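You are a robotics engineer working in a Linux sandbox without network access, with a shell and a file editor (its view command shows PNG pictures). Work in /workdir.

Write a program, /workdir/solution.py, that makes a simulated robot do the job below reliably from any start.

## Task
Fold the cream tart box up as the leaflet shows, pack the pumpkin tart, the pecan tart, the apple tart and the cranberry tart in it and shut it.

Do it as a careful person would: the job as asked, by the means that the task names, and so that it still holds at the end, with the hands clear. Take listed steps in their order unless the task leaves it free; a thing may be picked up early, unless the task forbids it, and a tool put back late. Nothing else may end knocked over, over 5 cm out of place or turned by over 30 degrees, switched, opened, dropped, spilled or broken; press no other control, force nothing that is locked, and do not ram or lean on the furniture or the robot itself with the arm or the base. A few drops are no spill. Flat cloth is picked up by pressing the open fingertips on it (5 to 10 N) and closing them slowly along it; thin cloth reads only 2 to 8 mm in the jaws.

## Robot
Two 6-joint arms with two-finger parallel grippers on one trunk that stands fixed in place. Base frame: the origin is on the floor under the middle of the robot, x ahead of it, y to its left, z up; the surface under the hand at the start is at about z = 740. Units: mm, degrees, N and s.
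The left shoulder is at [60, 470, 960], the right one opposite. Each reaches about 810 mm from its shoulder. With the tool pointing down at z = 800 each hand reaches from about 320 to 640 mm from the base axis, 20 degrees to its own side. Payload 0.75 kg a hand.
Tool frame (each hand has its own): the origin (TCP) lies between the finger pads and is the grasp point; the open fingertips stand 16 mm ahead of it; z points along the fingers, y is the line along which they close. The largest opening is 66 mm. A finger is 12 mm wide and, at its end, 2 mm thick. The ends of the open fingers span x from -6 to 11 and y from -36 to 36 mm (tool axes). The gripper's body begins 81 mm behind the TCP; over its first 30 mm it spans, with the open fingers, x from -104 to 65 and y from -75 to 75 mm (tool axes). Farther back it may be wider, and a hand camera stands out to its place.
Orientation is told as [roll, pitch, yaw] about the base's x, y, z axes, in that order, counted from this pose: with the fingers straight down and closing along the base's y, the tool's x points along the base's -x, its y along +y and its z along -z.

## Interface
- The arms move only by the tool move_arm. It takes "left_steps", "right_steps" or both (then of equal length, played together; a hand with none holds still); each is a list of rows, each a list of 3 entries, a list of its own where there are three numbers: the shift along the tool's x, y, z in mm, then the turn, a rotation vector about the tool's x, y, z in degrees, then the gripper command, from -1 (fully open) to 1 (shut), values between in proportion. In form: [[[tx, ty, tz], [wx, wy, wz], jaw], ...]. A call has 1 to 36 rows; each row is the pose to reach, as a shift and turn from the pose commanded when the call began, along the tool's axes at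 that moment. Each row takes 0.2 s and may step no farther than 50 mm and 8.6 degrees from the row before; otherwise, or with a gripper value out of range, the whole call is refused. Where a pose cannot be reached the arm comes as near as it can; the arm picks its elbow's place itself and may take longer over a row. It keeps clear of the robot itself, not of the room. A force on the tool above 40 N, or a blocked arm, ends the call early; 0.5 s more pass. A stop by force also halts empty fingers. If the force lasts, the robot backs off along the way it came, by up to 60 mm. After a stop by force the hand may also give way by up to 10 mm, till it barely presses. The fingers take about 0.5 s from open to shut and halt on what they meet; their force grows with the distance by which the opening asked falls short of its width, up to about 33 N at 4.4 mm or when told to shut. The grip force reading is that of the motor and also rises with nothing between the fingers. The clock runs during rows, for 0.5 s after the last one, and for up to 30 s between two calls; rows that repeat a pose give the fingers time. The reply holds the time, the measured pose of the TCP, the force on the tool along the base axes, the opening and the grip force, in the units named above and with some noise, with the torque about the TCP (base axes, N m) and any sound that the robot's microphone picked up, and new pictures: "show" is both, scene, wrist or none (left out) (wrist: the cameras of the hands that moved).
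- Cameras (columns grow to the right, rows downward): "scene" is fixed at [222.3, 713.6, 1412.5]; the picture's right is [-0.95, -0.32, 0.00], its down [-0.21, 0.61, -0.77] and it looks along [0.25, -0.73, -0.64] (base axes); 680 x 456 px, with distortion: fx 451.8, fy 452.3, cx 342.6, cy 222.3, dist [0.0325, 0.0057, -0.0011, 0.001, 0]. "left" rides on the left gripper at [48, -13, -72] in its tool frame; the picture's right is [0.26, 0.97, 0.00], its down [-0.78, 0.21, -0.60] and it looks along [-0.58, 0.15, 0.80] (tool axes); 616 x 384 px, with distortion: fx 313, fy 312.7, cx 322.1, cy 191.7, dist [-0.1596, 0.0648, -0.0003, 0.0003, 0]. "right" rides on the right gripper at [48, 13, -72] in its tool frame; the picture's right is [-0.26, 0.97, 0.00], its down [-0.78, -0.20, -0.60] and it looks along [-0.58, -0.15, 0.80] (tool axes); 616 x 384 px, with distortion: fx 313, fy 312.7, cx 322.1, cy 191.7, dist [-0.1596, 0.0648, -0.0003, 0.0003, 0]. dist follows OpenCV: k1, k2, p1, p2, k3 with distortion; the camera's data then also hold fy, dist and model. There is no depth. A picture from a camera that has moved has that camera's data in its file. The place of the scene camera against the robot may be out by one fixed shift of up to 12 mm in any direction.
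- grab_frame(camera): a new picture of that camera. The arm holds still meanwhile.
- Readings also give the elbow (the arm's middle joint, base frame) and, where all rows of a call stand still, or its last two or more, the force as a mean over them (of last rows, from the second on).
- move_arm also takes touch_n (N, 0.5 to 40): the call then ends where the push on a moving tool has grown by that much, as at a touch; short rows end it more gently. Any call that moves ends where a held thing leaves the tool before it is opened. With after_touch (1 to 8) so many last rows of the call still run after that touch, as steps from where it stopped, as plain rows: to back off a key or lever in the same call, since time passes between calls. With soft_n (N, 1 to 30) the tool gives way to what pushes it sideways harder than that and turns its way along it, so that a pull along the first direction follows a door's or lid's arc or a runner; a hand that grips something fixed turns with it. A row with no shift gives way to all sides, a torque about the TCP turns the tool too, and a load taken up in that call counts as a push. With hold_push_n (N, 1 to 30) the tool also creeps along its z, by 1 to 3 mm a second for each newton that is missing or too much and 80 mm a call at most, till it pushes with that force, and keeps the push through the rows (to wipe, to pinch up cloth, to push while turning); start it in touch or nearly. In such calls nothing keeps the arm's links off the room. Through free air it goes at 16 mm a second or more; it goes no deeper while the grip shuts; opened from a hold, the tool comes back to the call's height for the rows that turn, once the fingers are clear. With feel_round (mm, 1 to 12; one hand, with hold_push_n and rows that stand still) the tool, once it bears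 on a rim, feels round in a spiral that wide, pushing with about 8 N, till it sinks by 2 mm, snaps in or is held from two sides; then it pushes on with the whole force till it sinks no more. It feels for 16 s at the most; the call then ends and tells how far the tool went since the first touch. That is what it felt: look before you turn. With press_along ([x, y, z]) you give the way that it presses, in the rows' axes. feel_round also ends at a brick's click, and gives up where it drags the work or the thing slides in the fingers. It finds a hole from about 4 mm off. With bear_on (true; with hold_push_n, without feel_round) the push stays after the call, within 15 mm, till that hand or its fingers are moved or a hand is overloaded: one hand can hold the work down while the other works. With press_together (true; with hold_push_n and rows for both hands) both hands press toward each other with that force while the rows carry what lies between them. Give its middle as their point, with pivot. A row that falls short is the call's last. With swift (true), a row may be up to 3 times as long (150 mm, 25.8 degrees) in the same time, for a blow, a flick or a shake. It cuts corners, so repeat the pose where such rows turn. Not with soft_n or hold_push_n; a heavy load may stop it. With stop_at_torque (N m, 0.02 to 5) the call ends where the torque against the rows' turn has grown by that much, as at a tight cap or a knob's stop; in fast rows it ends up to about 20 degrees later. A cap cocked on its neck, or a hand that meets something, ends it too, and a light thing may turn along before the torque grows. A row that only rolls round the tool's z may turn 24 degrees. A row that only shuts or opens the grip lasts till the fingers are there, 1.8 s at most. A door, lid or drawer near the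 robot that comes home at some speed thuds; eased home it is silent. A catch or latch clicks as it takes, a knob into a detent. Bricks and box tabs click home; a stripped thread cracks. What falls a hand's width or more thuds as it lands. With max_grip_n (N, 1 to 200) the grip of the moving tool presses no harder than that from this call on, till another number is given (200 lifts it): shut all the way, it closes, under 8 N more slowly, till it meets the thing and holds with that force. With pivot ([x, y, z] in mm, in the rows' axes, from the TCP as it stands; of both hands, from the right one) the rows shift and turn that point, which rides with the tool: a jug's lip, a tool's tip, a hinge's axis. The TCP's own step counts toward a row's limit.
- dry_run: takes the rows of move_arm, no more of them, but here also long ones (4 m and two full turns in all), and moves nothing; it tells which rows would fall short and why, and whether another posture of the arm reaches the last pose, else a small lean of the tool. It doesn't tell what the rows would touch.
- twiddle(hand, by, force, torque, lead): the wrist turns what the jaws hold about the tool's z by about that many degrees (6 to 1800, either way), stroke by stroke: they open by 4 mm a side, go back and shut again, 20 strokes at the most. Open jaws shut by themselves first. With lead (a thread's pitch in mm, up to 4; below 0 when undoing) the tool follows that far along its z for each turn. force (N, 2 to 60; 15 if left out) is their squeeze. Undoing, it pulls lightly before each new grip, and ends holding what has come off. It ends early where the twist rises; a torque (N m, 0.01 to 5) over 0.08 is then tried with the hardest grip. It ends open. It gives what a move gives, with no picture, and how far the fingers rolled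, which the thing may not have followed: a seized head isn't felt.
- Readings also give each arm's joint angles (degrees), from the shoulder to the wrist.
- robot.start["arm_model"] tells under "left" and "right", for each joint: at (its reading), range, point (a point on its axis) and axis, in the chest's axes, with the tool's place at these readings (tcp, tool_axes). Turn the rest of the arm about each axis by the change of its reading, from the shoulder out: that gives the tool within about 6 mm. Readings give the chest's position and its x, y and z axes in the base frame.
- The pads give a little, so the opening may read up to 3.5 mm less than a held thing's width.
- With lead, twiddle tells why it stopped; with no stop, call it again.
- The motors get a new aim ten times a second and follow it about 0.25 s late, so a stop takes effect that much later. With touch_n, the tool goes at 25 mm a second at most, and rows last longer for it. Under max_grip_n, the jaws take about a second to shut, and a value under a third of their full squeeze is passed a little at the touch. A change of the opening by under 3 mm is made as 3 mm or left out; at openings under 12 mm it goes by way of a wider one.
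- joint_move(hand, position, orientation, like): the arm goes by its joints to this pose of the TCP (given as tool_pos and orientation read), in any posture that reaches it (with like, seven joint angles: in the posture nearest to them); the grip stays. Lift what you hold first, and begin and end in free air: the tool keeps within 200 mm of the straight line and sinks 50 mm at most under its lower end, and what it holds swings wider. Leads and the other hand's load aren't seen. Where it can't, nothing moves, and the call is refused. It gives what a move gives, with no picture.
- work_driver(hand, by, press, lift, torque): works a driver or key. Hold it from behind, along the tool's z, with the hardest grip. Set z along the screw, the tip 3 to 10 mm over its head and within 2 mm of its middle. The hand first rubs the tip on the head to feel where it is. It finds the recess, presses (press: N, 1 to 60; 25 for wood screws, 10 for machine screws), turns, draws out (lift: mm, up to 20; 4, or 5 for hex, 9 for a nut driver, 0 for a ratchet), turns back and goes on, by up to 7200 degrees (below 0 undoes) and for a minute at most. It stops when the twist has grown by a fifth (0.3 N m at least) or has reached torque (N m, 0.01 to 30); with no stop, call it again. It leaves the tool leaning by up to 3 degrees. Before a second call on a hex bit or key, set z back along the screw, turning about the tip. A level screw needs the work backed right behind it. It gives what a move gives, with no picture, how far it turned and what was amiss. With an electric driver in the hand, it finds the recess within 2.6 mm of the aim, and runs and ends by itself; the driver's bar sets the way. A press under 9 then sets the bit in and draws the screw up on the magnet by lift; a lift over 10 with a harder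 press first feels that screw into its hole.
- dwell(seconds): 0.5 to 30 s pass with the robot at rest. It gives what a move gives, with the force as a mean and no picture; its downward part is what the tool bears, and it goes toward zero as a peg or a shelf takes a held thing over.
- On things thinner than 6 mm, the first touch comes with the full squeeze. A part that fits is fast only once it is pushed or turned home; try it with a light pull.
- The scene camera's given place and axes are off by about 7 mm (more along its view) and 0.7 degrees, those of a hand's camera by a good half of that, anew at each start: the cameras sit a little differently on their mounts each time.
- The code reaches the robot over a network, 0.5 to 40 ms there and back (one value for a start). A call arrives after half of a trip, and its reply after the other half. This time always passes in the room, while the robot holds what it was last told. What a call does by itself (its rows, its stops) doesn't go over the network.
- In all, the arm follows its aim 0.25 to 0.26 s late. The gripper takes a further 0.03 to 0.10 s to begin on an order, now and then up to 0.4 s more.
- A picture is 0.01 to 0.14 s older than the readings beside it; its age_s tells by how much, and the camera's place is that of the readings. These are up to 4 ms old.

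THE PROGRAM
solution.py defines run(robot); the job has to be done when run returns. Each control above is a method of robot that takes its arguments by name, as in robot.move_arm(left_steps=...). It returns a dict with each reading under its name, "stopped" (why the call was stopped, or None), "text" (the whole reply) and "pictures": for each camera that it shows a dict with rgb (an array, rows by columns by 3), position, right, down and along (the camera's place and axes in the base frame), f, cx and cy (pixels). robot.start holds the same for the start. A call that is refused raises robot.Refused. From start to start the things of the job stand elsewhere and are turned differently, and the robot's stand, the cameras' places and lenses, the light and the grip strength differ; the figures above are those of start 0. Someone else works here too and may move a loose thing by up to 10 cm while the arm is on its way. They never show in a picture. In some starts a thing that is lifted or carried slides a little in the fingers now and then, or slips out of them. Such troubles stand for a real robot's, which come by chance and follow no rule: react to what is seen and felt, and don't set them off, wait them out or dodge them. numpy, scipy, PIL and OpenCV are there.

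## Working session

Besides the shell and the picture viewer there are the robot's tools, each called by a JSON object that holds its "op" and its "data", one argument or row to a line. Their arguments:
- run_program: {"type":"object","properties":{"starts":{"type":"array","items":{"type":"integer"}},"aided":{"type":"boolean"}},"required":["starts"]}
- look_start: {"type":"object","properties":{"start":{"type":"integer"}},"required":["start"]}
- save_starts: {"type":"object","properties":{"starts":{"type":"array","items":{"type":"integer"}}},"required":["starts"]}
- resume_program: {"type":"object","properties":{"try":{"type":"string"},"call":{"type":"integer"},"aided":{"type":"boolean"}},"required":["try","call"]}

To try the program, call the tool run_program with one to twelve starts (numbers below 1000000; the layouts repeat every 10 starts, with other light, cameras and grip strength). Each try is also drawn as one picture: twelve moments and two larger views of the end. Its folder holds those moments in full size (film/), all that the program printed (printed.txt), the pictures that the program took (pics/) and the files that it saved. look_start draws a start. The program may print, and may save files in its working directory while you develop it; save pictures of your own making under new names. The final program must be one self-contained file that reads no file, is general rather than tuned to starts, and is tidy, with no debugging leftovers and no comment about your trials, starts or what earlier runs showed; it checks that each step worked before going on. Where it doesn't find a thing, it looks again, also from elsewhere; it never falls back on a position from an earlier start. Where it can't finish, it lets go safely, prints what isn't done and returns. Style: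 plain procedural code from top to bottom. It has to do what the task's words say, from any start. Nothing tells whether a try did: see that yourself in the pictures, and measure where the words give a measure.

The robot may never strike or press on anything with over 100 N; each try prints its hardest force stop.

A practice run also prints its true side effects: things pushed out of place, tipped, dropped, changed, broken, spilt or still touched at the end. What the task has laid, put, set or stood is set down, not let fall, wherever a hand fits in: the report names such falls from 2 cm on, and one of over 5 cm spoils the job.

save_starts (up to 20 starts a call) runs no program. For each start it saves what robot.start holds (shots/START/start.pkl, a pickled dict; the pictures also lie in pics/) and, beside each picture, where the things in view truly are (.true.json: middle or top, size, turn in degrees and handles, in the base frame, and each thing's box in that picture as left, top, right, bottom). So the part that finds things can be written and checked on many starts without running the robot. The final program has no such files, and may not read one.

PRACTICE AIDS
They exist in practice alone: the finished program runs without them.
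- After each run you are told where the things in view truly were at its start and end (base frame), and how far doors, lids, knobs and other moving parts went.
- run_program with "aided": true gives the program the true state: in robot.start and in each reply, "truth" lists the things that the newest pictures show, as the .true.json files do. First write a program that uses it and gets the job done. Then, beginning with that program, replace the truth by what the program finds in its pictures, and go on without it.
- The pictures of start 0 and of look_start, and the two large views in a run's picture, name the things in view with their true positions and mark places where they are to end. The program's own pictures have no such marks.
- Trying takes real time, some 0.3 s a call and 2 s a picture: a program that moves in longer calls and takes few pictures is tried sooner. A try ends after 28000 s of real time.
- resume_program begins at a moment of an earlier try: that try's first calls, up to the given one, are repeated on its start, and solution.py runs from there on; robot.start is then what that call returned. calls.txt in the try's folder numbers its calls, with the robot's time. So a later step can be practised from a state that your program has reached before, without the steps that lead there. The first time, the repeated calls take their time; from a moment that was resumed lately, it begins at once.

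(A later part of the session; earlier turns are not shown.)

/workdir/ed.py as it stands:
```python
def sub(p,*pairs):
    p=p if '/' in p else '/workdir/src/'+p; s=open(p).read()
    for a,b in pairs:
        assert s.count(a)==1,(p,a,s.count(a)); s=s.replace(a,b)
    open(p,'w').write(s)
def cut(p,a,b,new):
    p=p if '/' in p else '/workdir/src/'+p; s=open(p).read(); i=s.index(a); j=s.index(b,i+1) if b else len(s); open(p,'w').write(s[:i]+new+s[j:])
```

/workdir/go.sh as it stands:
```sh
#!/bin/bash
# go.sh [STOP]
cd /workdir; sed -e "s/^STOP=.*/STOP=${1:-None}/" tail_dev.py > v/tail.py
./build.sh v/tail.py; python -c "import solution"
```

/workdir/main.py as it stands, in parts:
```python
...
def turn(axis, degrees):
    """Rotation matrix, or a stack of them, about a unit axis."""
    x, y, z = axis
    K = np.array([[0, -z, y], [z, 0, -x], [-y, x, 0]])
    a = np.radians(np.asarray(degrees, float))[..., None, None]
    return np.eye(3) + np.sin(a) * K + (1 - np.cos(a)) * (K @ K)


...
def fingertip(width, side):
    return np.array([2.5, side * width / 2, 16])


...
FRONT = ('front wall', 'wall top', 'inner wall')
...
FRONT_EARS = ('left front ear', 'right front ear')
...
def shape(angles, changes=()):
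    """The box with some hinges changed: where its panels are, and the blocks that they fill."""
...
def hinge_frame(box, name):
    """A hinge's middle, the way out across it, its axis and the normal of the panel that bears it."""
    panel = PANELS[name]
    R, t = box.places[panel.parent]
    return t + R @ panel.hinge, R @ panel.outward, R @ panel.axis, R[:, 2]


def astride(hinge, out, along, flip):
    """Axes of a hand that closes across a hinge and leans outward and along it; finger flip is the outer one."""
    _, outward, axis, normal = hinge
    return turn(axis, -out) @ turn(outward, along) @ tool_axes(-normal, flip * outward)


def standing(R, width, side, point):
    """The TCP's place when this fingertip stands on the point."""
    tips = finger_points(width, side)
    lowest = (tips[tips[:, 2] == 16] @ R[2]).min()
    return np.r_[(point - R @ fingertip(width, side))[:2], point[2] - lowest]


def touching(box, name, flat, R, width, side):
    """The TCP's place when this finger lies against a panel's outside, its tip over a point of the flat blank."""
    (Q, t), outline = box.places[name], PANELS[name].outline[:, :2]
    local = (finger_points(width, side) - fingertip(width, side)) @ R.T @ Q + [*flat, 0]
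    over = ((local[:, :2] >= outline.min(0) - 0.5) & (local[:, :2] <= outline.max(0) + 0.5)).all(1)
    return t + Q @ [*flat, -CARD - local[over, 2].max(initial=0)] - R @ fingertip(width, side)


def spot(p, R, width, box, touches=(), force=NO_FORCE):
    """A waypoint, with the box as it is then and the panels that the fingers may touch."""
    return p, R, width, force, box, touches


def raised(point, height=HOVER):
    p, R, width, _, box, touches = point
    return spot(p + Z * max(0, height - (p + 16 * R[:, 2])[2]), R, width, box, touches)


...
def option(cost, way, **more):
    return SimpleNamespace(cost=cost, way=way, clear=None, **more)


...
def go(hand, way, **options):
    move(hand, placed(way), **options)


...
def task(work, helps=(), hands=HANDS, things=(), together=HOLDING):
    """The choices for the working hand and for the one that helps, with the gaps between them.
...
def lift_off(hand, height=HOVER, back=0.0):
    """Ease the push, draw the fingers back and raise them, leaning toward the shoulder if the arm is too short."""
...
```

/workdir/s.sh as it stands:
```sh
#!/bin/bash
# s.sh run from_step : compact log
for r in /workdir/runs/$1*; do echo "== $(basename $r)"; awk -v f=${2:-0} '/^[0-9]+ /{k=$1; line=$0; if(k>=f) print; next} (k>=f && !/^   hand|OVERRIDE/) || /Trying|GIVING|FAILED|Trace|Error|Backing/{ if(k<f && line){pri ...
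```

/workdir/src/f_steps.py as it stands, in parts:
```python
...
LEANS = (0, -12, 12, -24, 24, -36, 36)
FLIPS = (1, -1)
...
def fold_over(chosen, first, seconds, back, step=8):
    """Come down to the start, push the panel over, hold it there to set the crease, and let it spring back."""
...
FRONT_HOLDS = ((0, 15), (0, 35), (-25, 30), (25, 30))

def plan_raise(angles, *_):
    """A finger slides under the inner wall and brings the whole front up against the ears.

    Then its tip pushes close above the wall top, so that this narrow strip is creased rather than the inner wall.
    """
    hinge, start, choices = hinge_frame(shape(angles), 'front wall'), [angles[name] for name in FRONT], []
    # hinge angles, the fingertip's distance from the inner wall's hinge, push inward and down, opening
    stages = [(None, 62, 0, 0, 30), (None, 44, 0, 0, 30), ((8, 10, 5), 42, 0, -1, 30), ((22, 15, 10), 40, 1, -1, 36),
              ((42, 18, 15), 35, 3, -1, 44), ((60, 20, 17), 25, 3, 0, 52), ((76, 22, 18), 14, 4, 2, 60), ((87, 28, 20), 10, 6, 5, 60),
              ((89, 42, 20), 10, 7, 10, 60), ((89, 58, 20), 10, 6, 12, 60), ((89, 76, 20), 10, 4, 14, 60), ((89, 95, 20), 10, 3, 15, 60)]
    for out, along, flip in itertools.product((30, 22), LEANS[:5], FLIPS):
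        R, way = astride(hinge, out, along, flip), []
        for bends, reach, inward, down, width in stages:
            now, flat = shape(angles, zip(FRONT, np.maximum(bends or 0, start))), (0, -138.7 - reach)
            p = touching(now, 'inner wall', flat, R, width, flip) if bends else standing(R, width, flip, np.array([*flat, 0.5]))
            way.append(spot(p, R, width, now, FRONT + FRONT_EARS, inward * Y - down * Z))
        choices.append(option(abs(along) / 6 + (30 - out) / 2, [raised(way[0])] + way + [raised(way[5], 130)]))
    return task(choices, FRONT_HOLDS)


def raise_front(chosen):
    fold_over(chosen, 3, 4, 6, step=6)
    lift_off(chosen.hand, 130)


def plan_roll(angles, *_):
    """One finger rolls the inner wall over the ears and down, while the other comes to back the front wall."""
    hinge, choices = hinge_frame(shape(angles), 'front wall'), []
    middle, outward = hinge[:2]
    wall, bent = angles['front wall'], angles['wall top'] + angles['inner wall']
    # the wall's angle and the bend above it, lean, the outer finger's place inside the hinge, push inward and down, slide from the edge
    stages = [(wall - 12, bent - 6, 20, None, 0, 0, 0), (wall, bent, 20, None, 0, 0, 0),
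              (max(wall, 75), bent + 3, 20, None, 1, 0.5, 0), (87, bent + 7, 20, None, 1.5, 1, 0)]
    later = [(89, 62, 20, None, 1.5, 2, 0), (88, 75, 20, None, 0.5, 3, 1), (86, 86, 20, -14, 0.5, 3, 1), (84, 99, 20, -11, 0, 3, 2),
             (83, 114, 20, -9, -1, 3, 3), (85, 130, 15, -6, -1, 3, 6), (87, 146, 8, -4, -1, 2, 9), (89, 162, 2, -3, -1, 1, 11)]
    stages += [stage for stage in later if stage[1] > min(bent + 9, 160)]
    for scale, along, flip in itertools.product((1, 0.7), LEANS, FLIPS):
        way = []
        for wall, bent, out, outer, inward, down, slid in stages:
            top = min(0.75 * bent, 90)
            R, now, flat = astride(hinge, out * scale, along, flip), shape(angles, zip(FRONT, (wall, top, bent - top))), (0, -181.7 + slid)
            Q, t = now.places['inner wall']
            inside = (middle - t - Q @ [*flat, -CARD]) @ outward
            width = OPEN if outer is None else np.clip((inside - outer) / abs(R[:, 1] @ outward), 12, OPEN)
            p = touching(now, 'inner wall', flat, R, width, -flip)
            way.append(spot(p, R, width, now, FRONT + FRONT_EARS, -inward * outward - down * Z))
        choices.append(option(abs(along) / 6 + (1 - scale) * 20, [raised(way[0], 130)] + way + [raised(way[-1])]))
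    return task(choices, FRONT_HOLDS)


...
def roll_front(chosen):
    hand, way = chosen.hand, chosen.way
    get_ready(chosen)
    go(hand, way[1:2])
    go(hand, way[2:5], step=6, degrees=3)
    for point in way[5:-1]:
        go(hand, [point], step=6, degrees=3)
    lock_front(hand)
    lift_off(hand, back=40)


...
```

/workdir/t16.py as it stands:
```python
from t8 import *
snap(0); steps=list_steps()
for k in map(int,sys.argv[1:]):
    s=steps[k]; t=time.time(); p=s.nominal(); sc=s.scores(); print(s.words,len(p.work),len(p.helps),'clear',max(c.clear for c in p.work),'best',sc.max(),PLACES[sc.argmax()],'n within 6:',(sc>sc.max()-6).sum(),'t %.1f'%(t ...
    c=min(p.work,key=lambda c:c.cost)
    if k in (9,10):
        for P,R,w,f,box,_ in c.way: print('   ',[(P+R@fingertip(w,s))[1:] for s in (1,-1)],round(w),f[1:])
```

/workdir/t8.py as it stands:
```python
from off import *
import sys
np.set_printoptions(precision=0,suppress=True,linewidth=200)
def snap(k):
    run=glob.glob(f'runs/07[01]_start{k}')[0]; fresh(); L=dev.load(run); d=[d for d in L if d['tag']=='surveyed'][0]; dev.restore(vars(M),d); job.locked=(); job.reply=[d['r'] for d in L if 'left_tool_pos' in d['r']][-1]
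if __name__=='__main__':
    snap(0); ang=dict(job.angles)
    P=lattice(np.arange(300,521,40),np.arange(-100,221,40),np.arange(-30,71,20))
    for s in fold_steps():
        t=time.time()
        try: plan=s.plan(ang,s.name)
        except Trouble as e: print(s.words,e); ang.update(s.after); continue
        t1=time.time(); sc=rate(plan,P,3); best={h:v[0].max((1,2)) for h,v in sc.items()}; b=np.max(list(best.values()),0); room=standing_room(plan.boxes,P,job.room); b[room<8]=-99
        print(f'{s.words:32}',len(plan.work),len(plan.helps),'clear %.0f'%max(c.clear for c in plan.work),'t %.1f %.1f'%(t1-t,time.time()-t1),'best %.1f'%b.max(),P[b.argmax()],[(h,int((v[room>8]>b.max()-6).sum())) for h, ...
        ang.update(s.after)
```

```bash
cd /workdir && python - <<'E'
from ed import sub,cut
cut('f_steps.py',"def plan_raise(","def plan_roll(",'''def plan_raise(angles, *_):
    """A finger slides under the inner wall and raises the whole front.

    It lets go and pushes again close above the wall top, so that this narrow strip is creased rather than the inner wall.
    """
    hinge, choices = hinge_frame(shape(angles), 'front wall'), []
    # hinge angles, the fingertip's distance from the inner wall's hinge, push inward and down, opening
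    stages = [(None, 62, 0, 0, 30), (None, 44, 0, 0, 30), ((8, 10, 5), 42, 0, -1, 30), ((22, 15, 10), 40, 1, -1, 30),
              ((42, 18, 12), 40, 2, -1, 36), ((62, 18, 14), 40, 3, 0, 44), ((80, 18, 14), 40, 3, 0, 52),
              ((50, 18, 14), 40, 0, 0, 60), ((18, 20, 24), 36, 0, 0, 60), ((18, 20, 24), 10, 0, 0, 60),
              ((43, 15, 18), 10, 1, -1, 60), ((65, 18, 18), 10, 3, 0, 60), ((82, 22, 20), 10, 5, 1, 60), ((89, 30, 20), 10, 7, 5, 60),
              ((89, 44, 20), 10, 7, 10, 60), ((89, 60, 20), 10, 6, 12, 60), ((89, 76, 20), 10, 5, 14, 60), ((89, 95, 20), 10, 4, 15, 60)]
    for out, along, flip in itertools.product((30, 22), LEANS[:5], FLIPS):
        R, way = astride(hinge, out, along, flip), []
        for bends, reach, inward, down, width in stages:
            now, flat = shape(angles, zip(FRONT, bends or ())), (0, -138.7 - reach)
            p = touching(now, 'inner wall', flat, R, width, flip) if bends else standing(R, width, flip, np.array([*flat, 0.5]))
            way.append(spot(p, R, width, now, FRONT + FRONT_EARS, inward * Y - down * Z))
        choices.append(option(abs(along) / 6 + (30 - out) / 2, [raised(way[0])] + way + [raised(way[10], 130)]))
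    return task(choices, FRONT_HOLDS)


def raise_front(chosen):
    fold_over(chosen, 3, 4, 7, step=7)
    lift_off(chosen.hand, 130)


''')
sub('f_steps.py',("(87, bent + 7, 20, None, 1.5, 1, 0)]","(87, bent + 7, 20, -9, 1.5, 1, 0)]"),
("(89, 62, 20, None, 1.5, 2, 0), (88, 75, 20, None, 0.5, 3, 1), (86, 86, 20, -14, 0.5, 3, 1), (84, 99, 20, -11, 0, 3, 2),\n             (83, 114, 20, -9, -1, 3, 3), (85, 130,",
 "(88, 75, 20, -8, 0.5, 3, 1), (87, 86, 20, -8, 0.5, 3, 1), (86, 99, 20, -7, 0, 3, 2),\n             (86, 114, 20, -7, -1, 3, 3), (86, 130,"),
("""        choices.append(option(abs(along) / 6 + (1 - scale) * 20, [raised(way[0], 130)] + way + [raised(way[-1])]))""",
"""        rocked = [spot(p + (R - Q) @ fingertip(width, flip), Q, width, now, FRONT + FRONT_EARS) for Q in turn(hinge[2], [-15, 8]) @ R]
        choices.append(option(abs(along) / 6 + (1 - scale) * 20, [raised(way[0], 130)] + way + rocked + [raised(way[-1])]))"""),
("for point in way[5:-1]:\n        go(hand, [point], step=6, degrees=3)","for point in way[5:-3]:\n        go(hand, [point], step=6, degrees=3)"))
E
./go.sh; python t16.py 9 10
```

```text
fold the front wall 20 137 clear 18.0 best 11.340574264526367 [460.  25.  18.] n within 6: 140 t 1.7
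    [array([-201.,   82.]), array([-175.,   98.])] 30 [0. 0.]
    [array([-201.,    2.]), array([-175.,   16.])] 30 [0. 0.]
    [array([-183.,    2.]), array([-157.,   16.])] 30 [0. 0.]
    [array([-179.,   21.]), array([-153.,   36.])] 30 [0. 1.]
    [array([-164.,   51.]), array([-138.,   66.])] 30 [1. 1.]
    [array([-136.,   79.]), array([-105.,   97.])] 36 [2. 1.]
    [array([-105.,   93.]), array([-67., 115.])] 44 [3. 0.]
    [array([-76.,  96.]), array([-31., 122.])] 52 [3. 0.]
    [array([-124.,   86.]), array([-72., 116.])] 60 [0. 0.]
    [array([-153.,   52.]), array([-101.,   82.])] 60 [0. 0.]
    [array([-141.,   29.]), array([-89.,  59.])] 60 [0. 0.]
    [array([-126.,   51.]), array([-74.,  81.])] 60 [1. 1.]
    [array([-103.,   64.]), array([-51.,  94.])] 60 [3. 0.]
    [array([-83.,  67.]), array([-31.,  97.])] 60 [ 5. -1.]
    [array([-73.,  66.]), array([-21.,  96.])] 60 [ 7. -5.]
    [array([-70.,  63.]), array([-18.,  93.])] 60 [  7. -10.]
    [array([-68.,  60.]), array([-16.,  90.])] 60 [  6. -12.]
    [array([-66.,  56.]), array([-14.,  86.])] 60 [  5. -14.]
    [array([-66.,  51.]), array([-14.,  81.])] 60 [  4. -15.]
    [array([-126.,  115.]), array([-74., 145.])] 60 [0. 0.]
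roll the inner wall in and lock it 28 208 clear 18.0 best 10.585922241210938 [380. -50. -18.] n within 6: 289 t 2.1
    [array([-172.,  119.]), array([-110.,  141.])] 66 [0. 0.]
    [array([-172.,   59.]), array([-110.,   81.])] 66 [-0.  0.]
    [array([-150.,   60.]), array([-88.,  83.])] 66 [-0.  0.]
    [array([-114.,   53.]), array([-52.,  76.])] 66 [ 1. -0.]
    [array([-91.,  45.]), array([-37.,  65.])] 57 [ 2. -1.]
    [array([-90.,  43.]), array([-37.,  62.])] 56 [ 0. -3.]
    [array([-88.,  34.]), array([-38.,  52.])] 53 [-0. -3.]
    [array([-88.,  24.]), array([-41.,  41.])] 51 [-1. -3.]
    [array([-88.,  22.]), array([-48.,  32.])] 41 [-1. -3.]
    [array([-86.,  22.]), array([-56.,  27.])] 29 [-1. -2.]
    [array([-84.,  22.]), array([-64.,  23.])] 20 [-1. -1.]
    [array([-84.,  22.]), array([-65.,  28.])] 20 [0. 0.]
    [array([-84.,  22.]), array([-64.,  20.])] 20 [0. 0.]
    [array([-84.,  90.]), array([-64.,  90.])] 20 [0. 0.]
```

{"op": "run_program", "data": {
  "starts": [0,2,3,5,6,7],
  "aided": true
}}

```text
start 0: the program ran to its end; ended at 946 s after 561 calls; force stops 0; side effects: none; picture: runs/075_start0/film.png
truly, at the start (base frame, mm): cream tart box middle [425.0, 19.0, 741.0], turned 13.0 degrees; pumpkin tart middle [360.0, -273.0, 762.0], turned -77.0 degrees; cream tart box inside top [424.0, 21.0, 743.0], turned 13.0 degrees; pecan tart middle [379.0, -356.0, 762.0], turned -37.0 degrees; apple tart middle [454.0, -252.0, 762.0], turned 3.0 degrees; cranberry tart middle [472.0, -335.0, 762.0], turned 43.0 degrees; cream tart box left side middle [321.0, -5.0, 741.0], turned to 0.0 degrees (shut 90.0, open 0.0); cream tart box left front ear middle [345.0, -110.0, 741.0], turned to -0.0 degrees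 (shut 90.0, open 0.0); cream tart box left back ear middle [296.0, 99.0, 741.0], turned to 0.0 degrees (shut 90.0, open 0.0); cream tart box front wall middle [449.0, -85.0, 741.0], turned to -0.0 degrees (shut 90.0, open 0.0); cream tart box back wall middle [400.0, 124.0, 741.0], turned to -0.0 degrees (shut 90.0, open 0.0); cream tart box wall top middle [456.0, -113.0, 741.0], turned to -0.0 degrees (shut 90.0, open 0.0); cream tart box inner wall middle [463.0, -141.0, 741.0], turned to -0.0 degrees (shut 90.0, open 0.0); cream tart box left lid wing middle [282.0, 204.0, 741.0], turned to 0.0 degrees (shut 90.0, open 0.0); serving board middle [416.0, -304.0, 746.0], turned -77.0 degrees; cream tart box right side middle [529.0, 44.0, 741.0], turned to -0.0 degrees (shut 90.0, open 0.0)
truly, at the end (base frame, mm): cream tart box middle [122.0, -505.0, 77.0], turned -172.0 degrees; pumpkin tart middle [360.0, -273.0, 762.0], turned -77.0 degrees; pecan tart middle [379.0, -356.0, 762.0], turned -37.0 degrees; apple tart middle [454.0, -252.0, 762.0], turned 3.0 degrees; cranberry tart middle [472.0, -335.0, 762.0], turned 43.0 degrees; serving board middle [416.0, -304.0, 746.0], turned -77.0 degrees
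truly, parts that move: cream tart box left side turns from 90 (shut) to 0 (open) degrees: 0 at the start, 0 to 157.8 on the way, 91.9 at the end; cream tart box left front ear turns from 90 (shut) to 0 (open) degrees: -0 at the start, -68.6 to 152 on the way, 88 at the end; cream tart box left back ear turns from 90 (shut) to 0 (open) degrees: 0 at the start, -68.6 to 155.5 on the way, 87.6 at the end; cream tart box front wall turns from 90 (shut) to 0 (open) degrees: -0 at the start, -0.1 to 92 on the way, 27.7 at the end; cream tart box back wall turns from 90 (shut) to 0 (open) degrees: -0 at the start, -0.2 to 32.4 on the way, 9.4 at the end; cream tart box wall top turns from 90 (shut) to 0 (open) degrees: -0 at the start, -0 to 71.4 on the way, 11.8 at the end; cream tart box inner wall turns from 90 (shut) to 0 (open) degrees: -0 at the start, -0.1 to 121.6 on the way, 51.9 at the end; cream tart box left lid wing turns from 90 (shut) to 0 (open) degrees: 0 at the start, 0 to 0 on the way, 0 at the end

start 2: the program ran to its end; ended at 941 s after 567 calls; force stops 0; side effects: tart box on the floor; picture: runs/075_start2/film.png
truly, at the start (base frame, mm): cream tart box middle [482.0, 13.0, 741.0], turned 14.0 degrees; pumpkin tart middle [403.0, -270.0, 762.0], turned -68.0 degrees; cream tart box inside top [482.0, 15.0, 743.0], turned 14.0 degrees; pecan tart middle [436.0, -350.0, 762.0], turned -28.0 degrees; apple tart middle [492.0, -234.0, 762.0], turned 12.0 degrees; cranberry tart middle [524.0, -313.0, 762.0], turned 52.0 degrees; serving board middle [464.0, -292.0, 746.0], turned -68.0 degrees; cream tart box left side middle [379.0, -14.0, 741.0], turned to -0.0 degrees (shut 90.0, open 0.0); cream tart box left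 back ear middle [352.0, 90.0, 741.0], turned to 0.0 degrees (shut 90.0, open 0.0); cream tart box inner wall middle [523.0, -146.0, 741.0], turned to -0.0 degrees (shut 90.0, open 0.0); cream tart box left front ear middle [405.0, -118.0, 741.0], turned to -0.0 degrees (shut 90.0, open 0.0); cream tart box wall top middle [516.0, -119.0, 741.0], turned to -0.0 degrees (shut 90.0, open 0.0); cream tart box left lid wing middle [336.0, 195.0, 741.0], turned to 0.0 degrees (shut 90.0, open 0.0); cream tart box back wall middle [456.0, 117.0, 741.0], turned to -0.0 degrees (shut 90.0, open 0.0); cream tart box front wall middle [509.0, -91.0, 741.0], turned to -0.0 degrees (shut 90.0, open 0.0); cream tart box lid middle [430.0, 216.0, 741.0], turned to 0.0 degrees (shut 90.0, open 0.0)
truly, at the end (base frame, mm): cream tart box middle [257.0, -252.0, 1.0], turned 134.0 degrees; pumpkin tart middle [403.0, -270.0, 762.0], turned -68.0 degrees; pecan tart middle [436.0, -350.0, 762.0], turned -28.0 degrees; apple tart middle [492.0, -234.0, 762.0], turned 12.0 degrees; cranberry tart middle [524.0, -313.0, 762.0], turned 52.0 degrees; serving board middle [464.0, -292.0, 746.0], turned -68.0 degrees
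truly, parts that move: cream tart box left side turns from 90 (shut) to 0 (open) degrees: -0 at the start, -0 to 158.6 on the way, 91.7 at the end; cream tart box left back ear turns from 90 (shut) to 0 (open) degrees: 0 at the start, -71 to 155.6 on the way, 87.9 at the end; cream tart box inner wall turns from 90 (shut) to 0 (open) degrees: -0 at the start, -0 to 121.9 on the way, 113.7 at the end; cream tart box left front ear turns from 90 (shut) to 0 (open) degrees: -0 at the start, -71.1 to 154.4 on the way, 89.9 at the end; cream tart box wall top turns from 90 (shut) to 0 (open) degrees: -0 at the start, -0 to 60.9 on the way, 19.9 at the end; cream tart box left lid wing turns from 90 (shut) to 0 (open) degrees: 0 at the start, 0 to 4.5 on the way, 2.8 at the end; cream tart box back wall turns from 90 (shut) to 0 (open) degrees: -0 at the start, -0.9 to 41 on the way, 26.9 at the end; cream tart box front wall turns from 90 (shut) to 0 (open) degrees: -0 at the start, -0.7 to 95.4 on the way, 27.1 at the end

start 3: the program ran to its end; ended at 916 s after 554 calls; force stops 0; side effects: none; picture: runs/075_start3/film.png
truly, at the start (base frame, mm): cream tart box middle [424.0, 103.0, 741.0], turned 24.0 degrees; pumpkin tart middle [367.0, -231.0, 762.0], turned -102.0 degrees; cream tart box inside top [423.0, 105.0, 743.0], turned 24.0 degrees; pecan tart middle [349.0, -315.0, 762.0], turned -62.0 degrees; apple tart middle [461.0, -252.0, 762.0], turned -22.0 degrees; cranberry tart middle [442.0, -336.0, 762.0], turned 18.0 degrees; cream tart box left side middle [326.0, 59.0, 741.0], turned to -0.0 degrees (shut 90.0, open 0.0); cream tart box left front ear middle [371.0, -39.0, 741.0], turned to -0.0 degrees (shut 90.0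, open 0.0); cream tart box front wall middle [468.0, 5.0, 741.0], turned to -0.0 degrees (shut 90.0, open 0.0); cream tart box wall top middle [480.0, -21.0, 741.0], turned to -0.0 degrees (shut 90.0, open 0.0); cream tart box inner wall middle [492.0, -47.0, 741.0], turned to -0.0 degrees (shut 90.0, open 0.0); cream tart box left back ear middle [282.0, 156.0, 741.0], turned to 0.0 degrees (shut 90.0, open 0.0); cream tart box back wall middle [379.0, 201.0, 741.0], turned to -0.0 degrees (shut 90.0, open 0.0); cream tart box right side middle [521.0, 147.0, 741.0], turned to -0.0 degrees (shut 90.0, open 0.0); cream tart box right front ear middle [566.0, 50.0, 741.0], turned to -0.0 degrees (shut 90.0, open 0.0); serving board middle [405.0, -283.0, 746.0], turned -102.0 degrees
truly, at the end (base frame, mm): cream tart box middle [322.0, -149.0, 768.0], turned 104.0 degrees; pumpkin tart middle [367.0, -231.0, 762.0], turned -102.0 degrees; cream tart box inside top [320.0, -150.0, 769.0], turned 104.0 degrees; pecan tart middle [349.0, -315.0, 762.0], turned -62.0 degrees; apple tart middle [461.0, -252.0, 762.0], turned -22.0 degrees; cranberry tart middle [442.0, -336.0, 762.0], turned 18.0 degrees; cream tart box left side middle [334.0, -229.0, 798.0], turned to 89.3 degrees (shut 90.0, open 0.0); cream tart box left front ear middle [400.0, -181.0, 819.0], turned to 87.5 degrees (shut 90.0, open 0.0); cream tart box inner wall middle [391.0, -127.0, 855.0], turned to 71.9 degrees (shut 90.0, open 0.0); cream tart box left back ear middle [254.0, -221.0, 774.0], turned to 88.6 degrees (shut 90.0, open 0.0); serving board middle [405.0, -283.0, 746.0], turned -102.0 degrees; cream tart box wall top middle [414.0, -122.0, 843.0], turned to 17.1 degrees (shut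 90.0, open 0.0); cream tart box front wall middle [406.0, -126.0, 815.0], turned to 52.9 degrees (shut 90.0, open 0.0); cream tart box right front ear middle [375.0, -79.0, 812.0], turned to 87.3 degrees (shut 90.0, open 0.0); cream tart box back wall middle [222.0, -176.0, 740.0], turned to 3.2 degrees (shut 90.0, open 0.0); cream tart box right back ear middle [228.0, -117.0, 768.0], turned to 88.5 degrees (shut 90.0, open 0.0)
truly, parts that move: cream tart box left side turns from 90 (shut) to 0 (open) degrees: -0 at the start, -0 to 157.9 on the way, 89.3 at the end; cream tart box left front ear turns from 90 (shut) to 0 (open) degrees: -0 at the start, -68.9 to 153.7 on the way, 87.5 at the end; cream tart box front wall turns from 90 (shut) to 0 (open) degrees: -0 at the start, -0.9 to 94 on the way, 52.9 at the end; cream tart box wall top turns from 90 (shut) to 0 (open) degrees: -0 at the start, -0 to 59.4 on the way, 17.1 at the end; cream tart box inner wall turns from 90 (shut) to 0 (open) degrees: -0 at the start, -0 to 122.6 on the way, 71.9 at the end; cream tart box left back ear turns from 90 (shut) to 0 (open) degrees: 0 at the start, -68.9 to 156.8 on the way, 88.6 at the end; cream tart box back wall turns from 90 (shut) to 0 (open) degrees: -0 at the start, -0.8 to 22 on the way, 3.2 at the end; cream tart box right side turns from 90 (shut) to 0 (open) degrees: -0 at the start, -0 to 159.3 on the way, 89.5 at the end

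start 5: the program ran to its end; ended at 1293 s after 806 calls; force stops 0; side effects: none; picture: runs/075_start5/film.png
truly, at the start (base frame, mm): cream tart box middle [314.0, 139.0, 741.0], turned 15.0 degrees; pumpkin tart middle [510.0, -91.0, 762.0], turned -43.0 degrees; cream tart box inside top [314.0, 140.0, 743.0], turned 15.0 degrees; pecan tart middle [573.0, -149.0, 762.0], turned -3.0 degrees; apple tart middle [575.0, -20.0, 762.0], turned 37.0 degrees; cranberry tart middle [638.0, -78.0, 762.0], turned 77.0 degrees; cream tart box inner wall middle [358.0, -20.0, 741.0], turned to 0.0 degrees (shut 90.0, open 0.0); cream tart box wall top middle [350.0, 7.0, 741.0], turned to -0.0 degrees (shut 90.0, open 0.0); cream tart box front wall middle [342.0, 35.0, 741.0], turned to -0.0 degrees (shut 90.0, open 0.0); serving board middle [574.0, -85.0, 746.0], turned -43.0 degrees; cream tart box right side middle [417.0, 167.0, 741.0], turned to -0.0 degrees (shut 90.0, open 0.0); cream tart box left front ear middle [239.0, 7.0, 741.0], turned to -0.0 degrees (shut 90.0, open 0.0); cream tart box right front ear middle [446.0, 63.0, 741.0], turned to -0.0 degrees (shut 90.0, open 0.0); cream tart box back wall middle [286.0, 242.0, 741.0], turned to -0.0 degrees (shut 90.0, open 0.0); cream tart box left side middle [211.0, 110.0, 741.0], turned to -0.0 degrees (shut 90.0, open 0.0); cream tart box right back ear middle [389.0, 270.0, 741.0], turned to 0.0 degrees (shut 90.0, open 0.0)
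truly, at the end (base frame, mm): cream tart box middle [377.0, 23.0, 741.0], turned 18.0 degrees; pumpkin tart middle [510.0, -91.0, 762.0], turned -43.0 degrees; cream tart box inside top [377.0, 24.0, 743.0], turned 18.0 degrees; pecan tart middle [573.0, -149.0, 762.0], turned -3.0 degrees; apple tart middle [575.0, -20.0, 762.0], turned 37.0 degrees; cranberry tart middle [638.0, -78.0, 762.0], turned 77.0 degrees; cream tart box lid flap middle [298.0, 261.0, 875.0], turned to 55.5 degrees (shut 90.0, open 0.0); cream tart box right lid wing middle [395.0, 219.0, 826.0], turned to 84.9 degrees (shut 90.0, open 0.0); cream tart box lid middle [317.0, 203.0, 809.0], turned to 10.3 degrees (shut 90.0, open 0.0); cream tart box left lid wing middle [246.0, 169.0, 826.0], turned to 85.0 degrees (shut 90.0, open 0.0); box leaflet middle [606.0, 402.0, 873.0], turned -57.0 degrees; cream tart box back wall middle [344.0, 122.0, 753.0], turned to 25.7 degrees (shut 90.0, open 0.0); cream tart box right back ear middle [403.0, 114.0, 767.0], turned to 90.1 degrees (shut 90.0, open 0.0); cream tart box left back ear middle [303.0, 80.0, 767.0], turned to 90.6 degrees (shut 90.0, open 0.0); cream tart box left front ear middle [353.0, -68.0, 767.0], turned to 89.6 degrees (shut 90.0, open 0.0); cream tart box wall top middle [402.0, -52.0, 793.0], turned to 86.8 degrees (shut 90.0, open 0.0)
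truly, parts that move: cream tart box inner wall turns from 90 (shut) to 0 (open) degrees: 0 at the start, 0 to 108.3 on the way, 92.4 at the end; cream tart box wall top turns from 90 (shut) to 0 (open) degrees: -0 at the start, -0 to 97.4 on the way, 86.8 at the end; cream tart box front wall turns from 90 (shut) to 0 (open) degrees: -0 at the start, -0.1 to 93.8 on the way, 89.5 at the end; cream tart box right side turns from 90 (shut) to 0 (open) degrees: -0 at the start, -0 to 159.2 on the way, 90 at the end; cream tart box left front ear turns from 90 (shut) to 0 (open) degrees: -0 at the start, -70.3 to 160 on the way, 89.6 at the end; cream tart box right front ear turns from 90 (shut) to 0 (open) degrees: -0 at the start, -72.9 to 148.2 on the way, 89.6 at the end; cream tart box back wall turns from 90 (shut) to 0 (open) degrees: -0 at the start, -0.4 to 90.5 on the way, 25.7 at the end; cream tart box left side turns from 90 (shut) to 0 (open) degrees: -0 at the start, -0 to 158.5 on the way, 90 at the end

start 6: the program ran to its end; ended at 1088 s after 653 calls; force stops 0; side effects: none; picture: runs/075_start6/film.png
truly, at the start (base frame, mm): cream tart box middle [419.0, 138.0, 741.0], turned 62.0 degrees; pumpkin tart middle [526.0, -133.0, 762.0], turned -38.0 degrees; cream tart box inside top [418.0, 139.0, 743.0], turned 62.0 degrees; pecan tart middle [594.0, -185.0, 762.0], turned 2.0 degrees; apple tart middle [585.0, -57.0, 762.0], turned 42.0 degrees; cranberry tart middle [653.0, -109.0, 762.0], turned 82.0 degrees; cream tart box back wall middle [325.0, 188.0, 741.0], turned to -0.0 degrees (shut 90.0, open 0.0); cream tart box right side middle [470.0, 233.0, 741.0], turned to -0.0 degrees (shut 90.0, open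 0.0); cream tart box right back ear middle [375.0, 283.0, 741.0], turned to 0.0 degrees (shut 90.0, open 0.0); cream tart box left side middle [369.0, 43.0, 741.0], turned to -0.0 degrees (shut 90.0, open 0.0); cream tart box left back ear middle [275.0, 94.0, 741.0], turned to 0.0 degrees (shut 90.0, open 0.0); cream tart box front wall middle [514.0, 88.0, 741.0], turned to -0.0 degrees (shut 90.0, open 0.0); cream tart box lid middle [234.0, 236.0, 741.0], turned to 0.0 degrees (shut 90.0, open 0.0); cream tart box right front ear middle [564.0, 182.0, 741.0], turned to -0.0 degrees (shut 90.0, open 0.0); cream tart box wall top middle [539.0, 74.0, 741.0], turned to -0.0 degrees (shut 90.0, open 0.0); cream tart box right lid wing middle [277.0, 323.0, 741.0], turned to 0.0 degrees (shut 90.0, open 0.0)
truly, at the end (base frame, mm): pumpkin tart middle [527.0, -134.0, 762.0], turned -46.0 degrees; pecan tart middle [595.0, -185.0, 762.0], turned 4.0 degrees; apple tart middle [585.0, -57.0, 762.0], turned 42.0 degrees; cranberry tart middle [653.0, -113.0, 762.0], turned 82.0 degrees; box leaflet middle [607.0, 453.0, 873.0], turned -49.0 degrees; serving board middle [590.0, -121.0, 746.0], turned -38.0 degrees
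truly, parts that move: cream tart box back wall turns from 90 (shut) to 0 (open) degrees: -0 at the start, -1.1 to 9.8 on the way, -0.6 at the end; cream tart box right side turns from 90 (shut) to 0 (open) degrees: -0 at the start, -0 to 159.8 on the way, 91.9 at the end; cream tart box right back ear turns from 90 (shut) to 0 (open) degrees: 0 at the start, -74.9 to 156.6 on the way, 87.7 at the end; cream tart box left side turns from 90 (shut) to 0 (open) degrees: -0 at the start, -0 to 158.2 on the way, 79.1 at the end; cream tart box left back ear turns from 90 (shut) to 0 (open) degrees: 0 at the start, -69.8 to 157.5 on the way, 88.8 at the end; cream tart box front wall turns from 90 (shut) to 0 (open) degrees: -0 at the start, -0.2 to 91.8 on the way, 40.6 at the end; cream tart box lid turns from 90 (shut) to 0 (open) degrees: 0 at the start, 0 to 0.2 on the way, 0.2 at the end; cream tart box right front ear turns from 90 (shut) to 0 (open) degrees: -0 at the start, -75 to 154.4 on the way, 88.9 at the end

start 7: the program ran to its end; ended at 1020 s after 617 calls; force stops 0; side effects: tart box on the floor; picture: runs/075_start7/film.png
truly, at the start (base frame, mm): cream tart box middle [403.0, 24.0, 741.0], turned -10.0 degrees; pumpkin tart middle [439.0, -222.0, 762.0], turned -102.0 degrees; cream tart box inside top [404.0, 26.0, 743.0], turned -10.0 degrees; pecan tart middle [421.0, -306.0, 762.0], turned -62.0 degrees; apple tart middle [533.0, -242.0, 762.0], turned -22.0 degrees; cranberry tart middle [515.0, -326.0, 762.0], turned 18.0 degrees; cream tart box left side middle [298.0, 42.0, 741.0], turned to -0.0 degrees (shut 90.0, open 0.0); cream tart box left back ear middle [316.0, 147.0, 741.0], turned to 0.0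 degrees (shut 90.0, open 0.0); cream tart box back wall middle [421.0, 130.0, 741.0], turned to -0.0 degrees (shut 90.0, open 0.0); cream tart box left front ear middle [280.0, -64.0, 741.0], turned to -0.0 degrees (shut 90.0, open 0.0); cream tart box front wall middle [385.0, -82.0, 741.0], turned to -0.0 degrees (shut 90.0, open 0.0); cream tart box wall top middle [380.0, -110.0, 741.0], turned to -0.0 degrees (shut 90.0, open 0.0); cream tart box right side middle [509.0, 6.0, 741.0], turned to -0.0 degrees (shut 90.0, open 0.0); cream tart box left lid wing middle [344.0, 250.0, 741.0], turned to 0.0 degrees (shut 90.0, open 0.0); cream tart box right back ear middle [527.0, 111.0, 741.0], turned to 0.0 degrees (shut 90.0, open 0.0); cream tart box lid middle [438.0, 230.0, 741.0], turned to 0.0 degrees (shut 90.0, open 0.0)
truly, at the end (base frame, mm): pumpkin tart middle [439.0, -222.0, 762.0], turned -102.0 degrees; pecan tart middle [421.0, -306.0, 762.0], turned -62.0 degrees; apple tart middle [533.0, -242.0, 762.0], turned -22.0 degrees; cranberry tart middle [515.0, -326.0, 762.0], turned 18.0 degrees; serving board middle [477.0, -274.0, 746.0], turned -102.0 degrees
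truly, parts that move: cream tart box left side turns from 90 (shut) to 0 (open) degrees: -0 at the start, -0 to 158.8 on the way, 91.9 at the end; cream tart box left back ear turns from 90 (shut) to 0 (open) degrees: 0 at the start, -71.9 to 158.9 on the way, 89.9 at the end; cream tart box back wall turns from 90 (shut) to 0 (open) degrees: -0 at the start, -0.8 to 21.1 on the way, 2.2 at the end; cream tart box left front ear turns from 90 (shut) to 0 (open) degrees: -0 at the start, -71.9 to 155.7 on the way, 88.9 at the end; cream tart box front wall turns from 90 (shut) to 0 (open) degrees: -0 at the start, -6.8 to 95.2 on the way, -6.7 at the end; cream tart box wall top turns from 90 (shut) to 0 (open) degrees: -0 at the start, -0 to 60.5 on the way, 15.3 at the end; cream tart box right side turns from 90 (shut) to 0 (open) degrees: -0 at the start, -0 to 159.7 on the way, 91.9 at the end; cream tart box left lid wing turns from 90 (shut) to 0 (open) degrees: 0 at the start, 0 to 0.1 on the way, 0.1 at the end
```

```bash
cd /workdir; ./s.sh 075 8 140 | grep -v "^calls"
```

```text
== 075_start0
8 lift the inner wall n 350 t 604
      hold [-3.1  1.2 -1.1] WT 6 LFE 84 RS 89 RFE 81 n 368
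   look 2 [382.3 128.  -17.4] err [ 0.2 -1.2 -0.4] WT 8/6 RS 89/89 RFE 83/80 n 379
9 fold the front wall n 379 t 653
      hold [1.8 1.1 0.2] FW 92 WT 59 IW 12 LFE 104 RFE 118 n 395
   look 2 [382.5 128.9 -17.2] err [ 1.3 -0.4 -0.2] FW 52/52 WT 39/32 IW -4/6 RS 85/85 RFE 85/86 n 408
10 roll the inner wall in and lock it n 408 t 708
   carry [382.5 128.9 -17.2] [420.  25.  18.] n 408
   look 2 [419.7  23.7  17.7] err [ 0.6 -0.6 -0.3]  n 428
      rolled [-0.6  1.9  0.2] FW 89 WT 67 IW 106 LS 88 RFE 90 n 448
      clicks 0 n 475
   look 2 [419.9  25.5  17.3] err [ 0.8  0.3 -0.7] WT 47/37 IW 60/70 LS 88/88 n 486
      rolled [-1.4 -0.3 -0.4] FW 78 WT 5 IW 113 RFE 101 n 502
      clicks 0 n 529
Trying to roll the inner wall in and lock it: the right arm was stopped: stopped in row 3 (right hand): the arm was blocked; the commanded p
   LOOK FAILED the box is not where or as it should be
   look 0 [419.5  25.6  17.3] err [289.7 530.2 189.4] FW 52/28! WT 47/12! BW -1/9! RS 87/92! n 556
GIVING UP too many tries
== 075_start2
8 lift the inner wall n 351 t 593
      hold [ 0.7  3.  -0.2] WT 16 IW 40 n 368
   look 2 [383.2 132.5 -17.4] err [ 0.9  1.4 -0. ] WT 9/4 IW 9/18 LFE 84/83 RFE 86/86 n 379
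9 fold the front wall n 379 t 639
      hold [-0.1 -2.  -0.3] FW 95 WT 50 IW 29 LFE 125 RFE 129 n 394
   look 3 [382.7 132.1 -17.3] err [0.4 1.  0. ] FW 54/54 WT 31/26 IW 13/19 LFE 87/87 n 411
10 roll the inner wall in and lock it n 411 t 698
   carry [382.7 132.1 -17.3] [380. -50.   6.] n 411
   look 2 [379.9 -50.4   6.2] err [-0.3  0.6 -0.4]  n 430
      rolled [ 0.2 -2.1  0.3] FW 89 WT 49 IW 108 LS 86 RS 86 n 450
      clicks 0 n 477
   look 3 [381.  -61.2   6.9] err [-0.1  0.8 -0.7] WT 37/34 IW 67/71 LS 89/88 RS 87/88 n 492
      rolled [-0.3 -1.7 -0.3] FW 78 WT 14 IW 102 RFE 104 n 509
      clicks 0 n 536
   LOOK FAILED the box is not where or as it should be
   look 0 [380.4 -60.2   6.9] err [ 122.6  200.9 -126.7] FW 90/27! WT 86/20! IW 93/114! BW -0/27! RS 90/91 n 562
GIVING UP too many tries
== 075_start3
8 lift the inner wall n 319 t 523
      hold [0.4 4.1 0.1] WT 17 IW 38 n 338
   look 2 [364.1 135.1 -17.2] err [1.2 1.2 0.1] WT 8/4 IW 5/17 LFE 83/82 n 349
9 fold the front wall n 349 t 573
      hold [ 0.5 -0.8 -0.3] FW 94 WT 50 IW 30 LFE 116 RFE 122 n 365
   look 2 [363.3 134.3 -17.3] err [-0.6  0.4 -0. ] FW 55/53 WT 25/26 IW 16/19 LFE 87/87 n 379
10 roll the inner wall in and lock it n 379 t 628
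   carry [363.3 134.3 -17.3] [360. -25.  -6.] n 379
   look 2 [359.1 -25.3  -6.1] err [-0.9 -0.2 -0.8]  n 397
      rolled [1.5 1.7 0.7] FW 89 IW 108 n 417
      clicks 0 n 444
   look 4 [357.2 -24.8  -4.5] err [-0.8  1.4 -0.2] FW 61/53! WT 57/33! IW -8/72! LS 88/88 RS 88/88 n 465
   carry [357.2 -24.8  -4.5] [360. -25.   6.] n 465
   look 2 [361.3 -25.    6.3] err [-0.7  0.1 -0.4] FW 55/53 WT 32/33 IW 71/72 n 483
      rolled [-0.2  1.2  0.4] FW 74 WT 8 IW 107 LFE 103 n 499
      clicks 0 n 526
   LOOK FAILED the box is not where or as it should be
   look 0 [360.2 -26.4   6.4] err [ 32.6 122.2 -98.4] FW 90/53! WT 86/17! IW 93/72! BW -1/3! LS 90/89 LFE 90/88 RS 90/90 RFE 90/87 n 549
GIVING UP too many tries
== 075_start5
8 lift the inner wall n 430 t 692
   carry [359.3  25.1 -18. ] [360. 150.   6.] n 430
   look 3 [361.1 150.2   5.9] err [ 0.1 -0.  -0.6]  n 455
      hold [-0.2  5.2 -0.9] WT 30 IW 25 n 473
   look 2 [358.5 157.3   5.3] err [ 0.5  0.1 -0.2] WT 10/12 IW 9/8 n 484
9 fold the front wall n 484 t 780
      hold [-0.1  0.4  0.1] FW 94 WT 61 IW 17 LFE 118 RFE 117 n 500
   look 2 [358.1 158.    5.3] err [ 0.2 -0.1 -0.2] FW 54/52 WT 45/33! IW -6/11! n 513
10 roll the inner wall in and lock it n 513 t 833
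   carry [358.1 158.    5.3] [320. 100.  -6.] n 513
   look 2 [321.2 100.9  -6.5] err [-0.2  1.1 -0.1] WT 32/32 IW 10/11 n 532
      rolled [0.6 0.3 0.1] FW 89 WT 97 IW 58 LS 90 RS 90 RFE 90 n 551
      clicks 2 n 560
   look 4 [321.2 101.1  -6.7] err [-0.3  1.2 -0.2] FW 89/90 WT 82/78 IW 92/101 LS 90/90 LFE 87/90 RS 89/90 RFE 95/90! n 580
11 lift the lid flap n 580 t 931
      hold [2.  3.5 1.2] WT 78 IW 101 LF 8 n 598
   look 4 [327.1  82.2  -6.1] err [-0.6  1.3 -0.7] WT 86/78 LF 7/6 LFE 90/90 RFE 90/90 n 616
      hold [ 0.4 -6.8  0.7] WT 78 IW 100 LF 38 n 634
   look 4 [327.3  71.1  -6. ] err [-0.4  1.3 -0.6] LF 20/19 n 653
12 fold the back wall n 653 t 1043
      hold [-0.5 -3.4  0.6] BW 90 n 672
   look 2 [326.4  69.2  -6. ] err [-0.4  1.4 -0.5] BW 41/41 L 13/13 n 685
13 fold the left lid wing n 685 t 1098
      hold [ 0.5 -0.8  0.6] LF -19 LLW 154 n 700
   look 2 [328.2  70.9  -5.3] err [0.4 1.1 0.2] LF -5/-3 LLW 85/85 n 714
14 fold the right lid wing n 714 t 1143
   carry [328.2  70.9  -5.3] [380.  25.  18.] n 714
   look 2 [380.9  25.5  17.6] err [-0.2  0.2 -0.9]  n 734
      hold [ 1.1 -0.7  0.8] L 4 LF -40 RLW 156 n 749
   look 2 [380.3  26.1  18.4] err [-1.8  0.8 -0.1] LF -23/-18! RLW 85/85 n 764
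15 fold the lid flap n 764 t 1232
      hold [ 0.5 -1.2 -0. ] L 8 LF 124 n 778
   look 2 [381.3  25.6  18.7] err [0.2 0.2 0.1] BW 27/26 L 9/10 LF 54/56 n 791
Trying to fold the lid flap: the fingers have no room.
   look 2 [381.1  25.5  18.5] err [-0.1  0.1  0. ]  n 801
GIVING UP too many tries
== 075_start6
8 lift the inner wall n 364 t 607
   carry [379.   50.7 -17.9] [360. 150.   6.] n 364
   look 2 [359.  150.5   5.8] err [-1.1 -0.4 -0. ]  n 384
      hold [ 0.2  2.5 -1.3] WT 6 RS 86 n 402
   look 2 [359.9 157.3   5.5] err [-1.2 -0.6 -0.4] WT 7/5 IW -3/0 RS 85/86 n 412
      hold [ 3.1  6.9 -2.7] WT 31 IW 33 RS 92 RFE 82 n 431
   look 2 [362.7 165.6   3.7] err [-0.4 -0.3 -0.1] WT 12/13 IW 15/14 LFE 81/79 RS 90/91 RFE 83/82 n 442
9 fold the front wall n 442 t 738
      hold [-0.  -0.3 -0. ] FW 14 n 457
   look 2 [362.9 165.6   3.8] err [-0.3 -0.3 -0.1] FW 15/14 WT 21/14 IW 5/14 RS 87/87 n 471
      hold [4.1 8.4 3.9] FW 92 WT 39 IW 28 LFE 99 RFE 124 n 486
   look 3 [367.1 173.2   7.4] err [-0.1 -0.7 -0.4] FW 50/51 WT 33/19! IW 1/16! LFE 86/87 RFE 88/89 n 503
10 roll the inner wall in and lock it n 503 t 851
   carry [367.1 173.2   7.4] [320. 100.  -6.] n 503
   look 2 [319.8  99.4  -6.3] err [-0.2 -0.6 -0.1] WT 19/19 IW 16/16 n 520
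      rolled [0.4 1.1 0.1] FW 89 WT 50 IW 110 LS 86 n 539
      clicks 0 n 566
   look 2 [318.   88.5  -5.7] err [-0.9 -0.5 -0.5] WT 36/34 IW 67/71 LS 87/88 LFE 89/87 RS 89/88 n 579
      rolled [-2.9 -0.7  0.5] FW 73 WT 8 IW 108 LFE 97 n 595
      clicks 0 n 622
   LOOK FAILED the box is not where or as it should be
   look 0 [317.8  88.7  -5.7] err [-58.8 411.9  -0.5] FW 90/41! WT 86/18! IW 93/56! LS 90/79! n 648
GIVING UP too many tries
== 075_start7
8 lift the inner wall n 393 t 653
      hold [ 0.6  5.6 -0.1] WT 15 IW 38 n 412
   look 2 [381.6 132.  -18. ] err [ 1.3 -0.3 -0.2] WT 10/4 IW 11/17 n 421
9 fold the front wall n 421 t 700
      hold [-0.2 -0.5  0.1] FW 95 WT 43 IW 30 LFE 116 RFE 127 n 436
   look 2 [381.5 131.7 -18. ] err [ 0.2 -0.5 -0.1] FW 55/53 WT 50/22! IW -29/19! LFE 90/89 n 448
10 roll the inner wall in and lock it n 448 t 749
   carry [381.5 131.7 -18. ] [380. -25.   6.] n 448
   look 2 [381.5 -26.6   6.1] err [-0.1  1.2 -0.1] WT 21/22 IW 18/19 n 466
      rolled [ 0.7 -2.2  0.1] FW 89 WT 36 IW 110 LS 85 RS 85 RFE 90 n 487
      clicks 0 n 514
   look 2 [381.3 -38.2   6.3] err [-0.3  0.5  0.2] WT 45/34 IW 61/71 LS 88/88 RS 87/88 n 526
   carry [381.3 -38.2   6.3] [380. -25.   6.] n 526
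   look 2 [379.7 -25.2   5.5] err [ 0.1  0.5 -0.6]  n 545
      rolled [-0.4 -1.3  0.6] FW 78 WT 12 IW 105 LFE 98 n 561
      clicks 0 n 588
   LOOK FAILED the box is not where or as it should be
   look 0 [379.  -24.5   5.5] err [172.5 446.6  27.4] FW 90/-7! WT 86/15! IW 93/46! LS 90/92 RFE 90/86! n 612
GIVING UP too many tries
```

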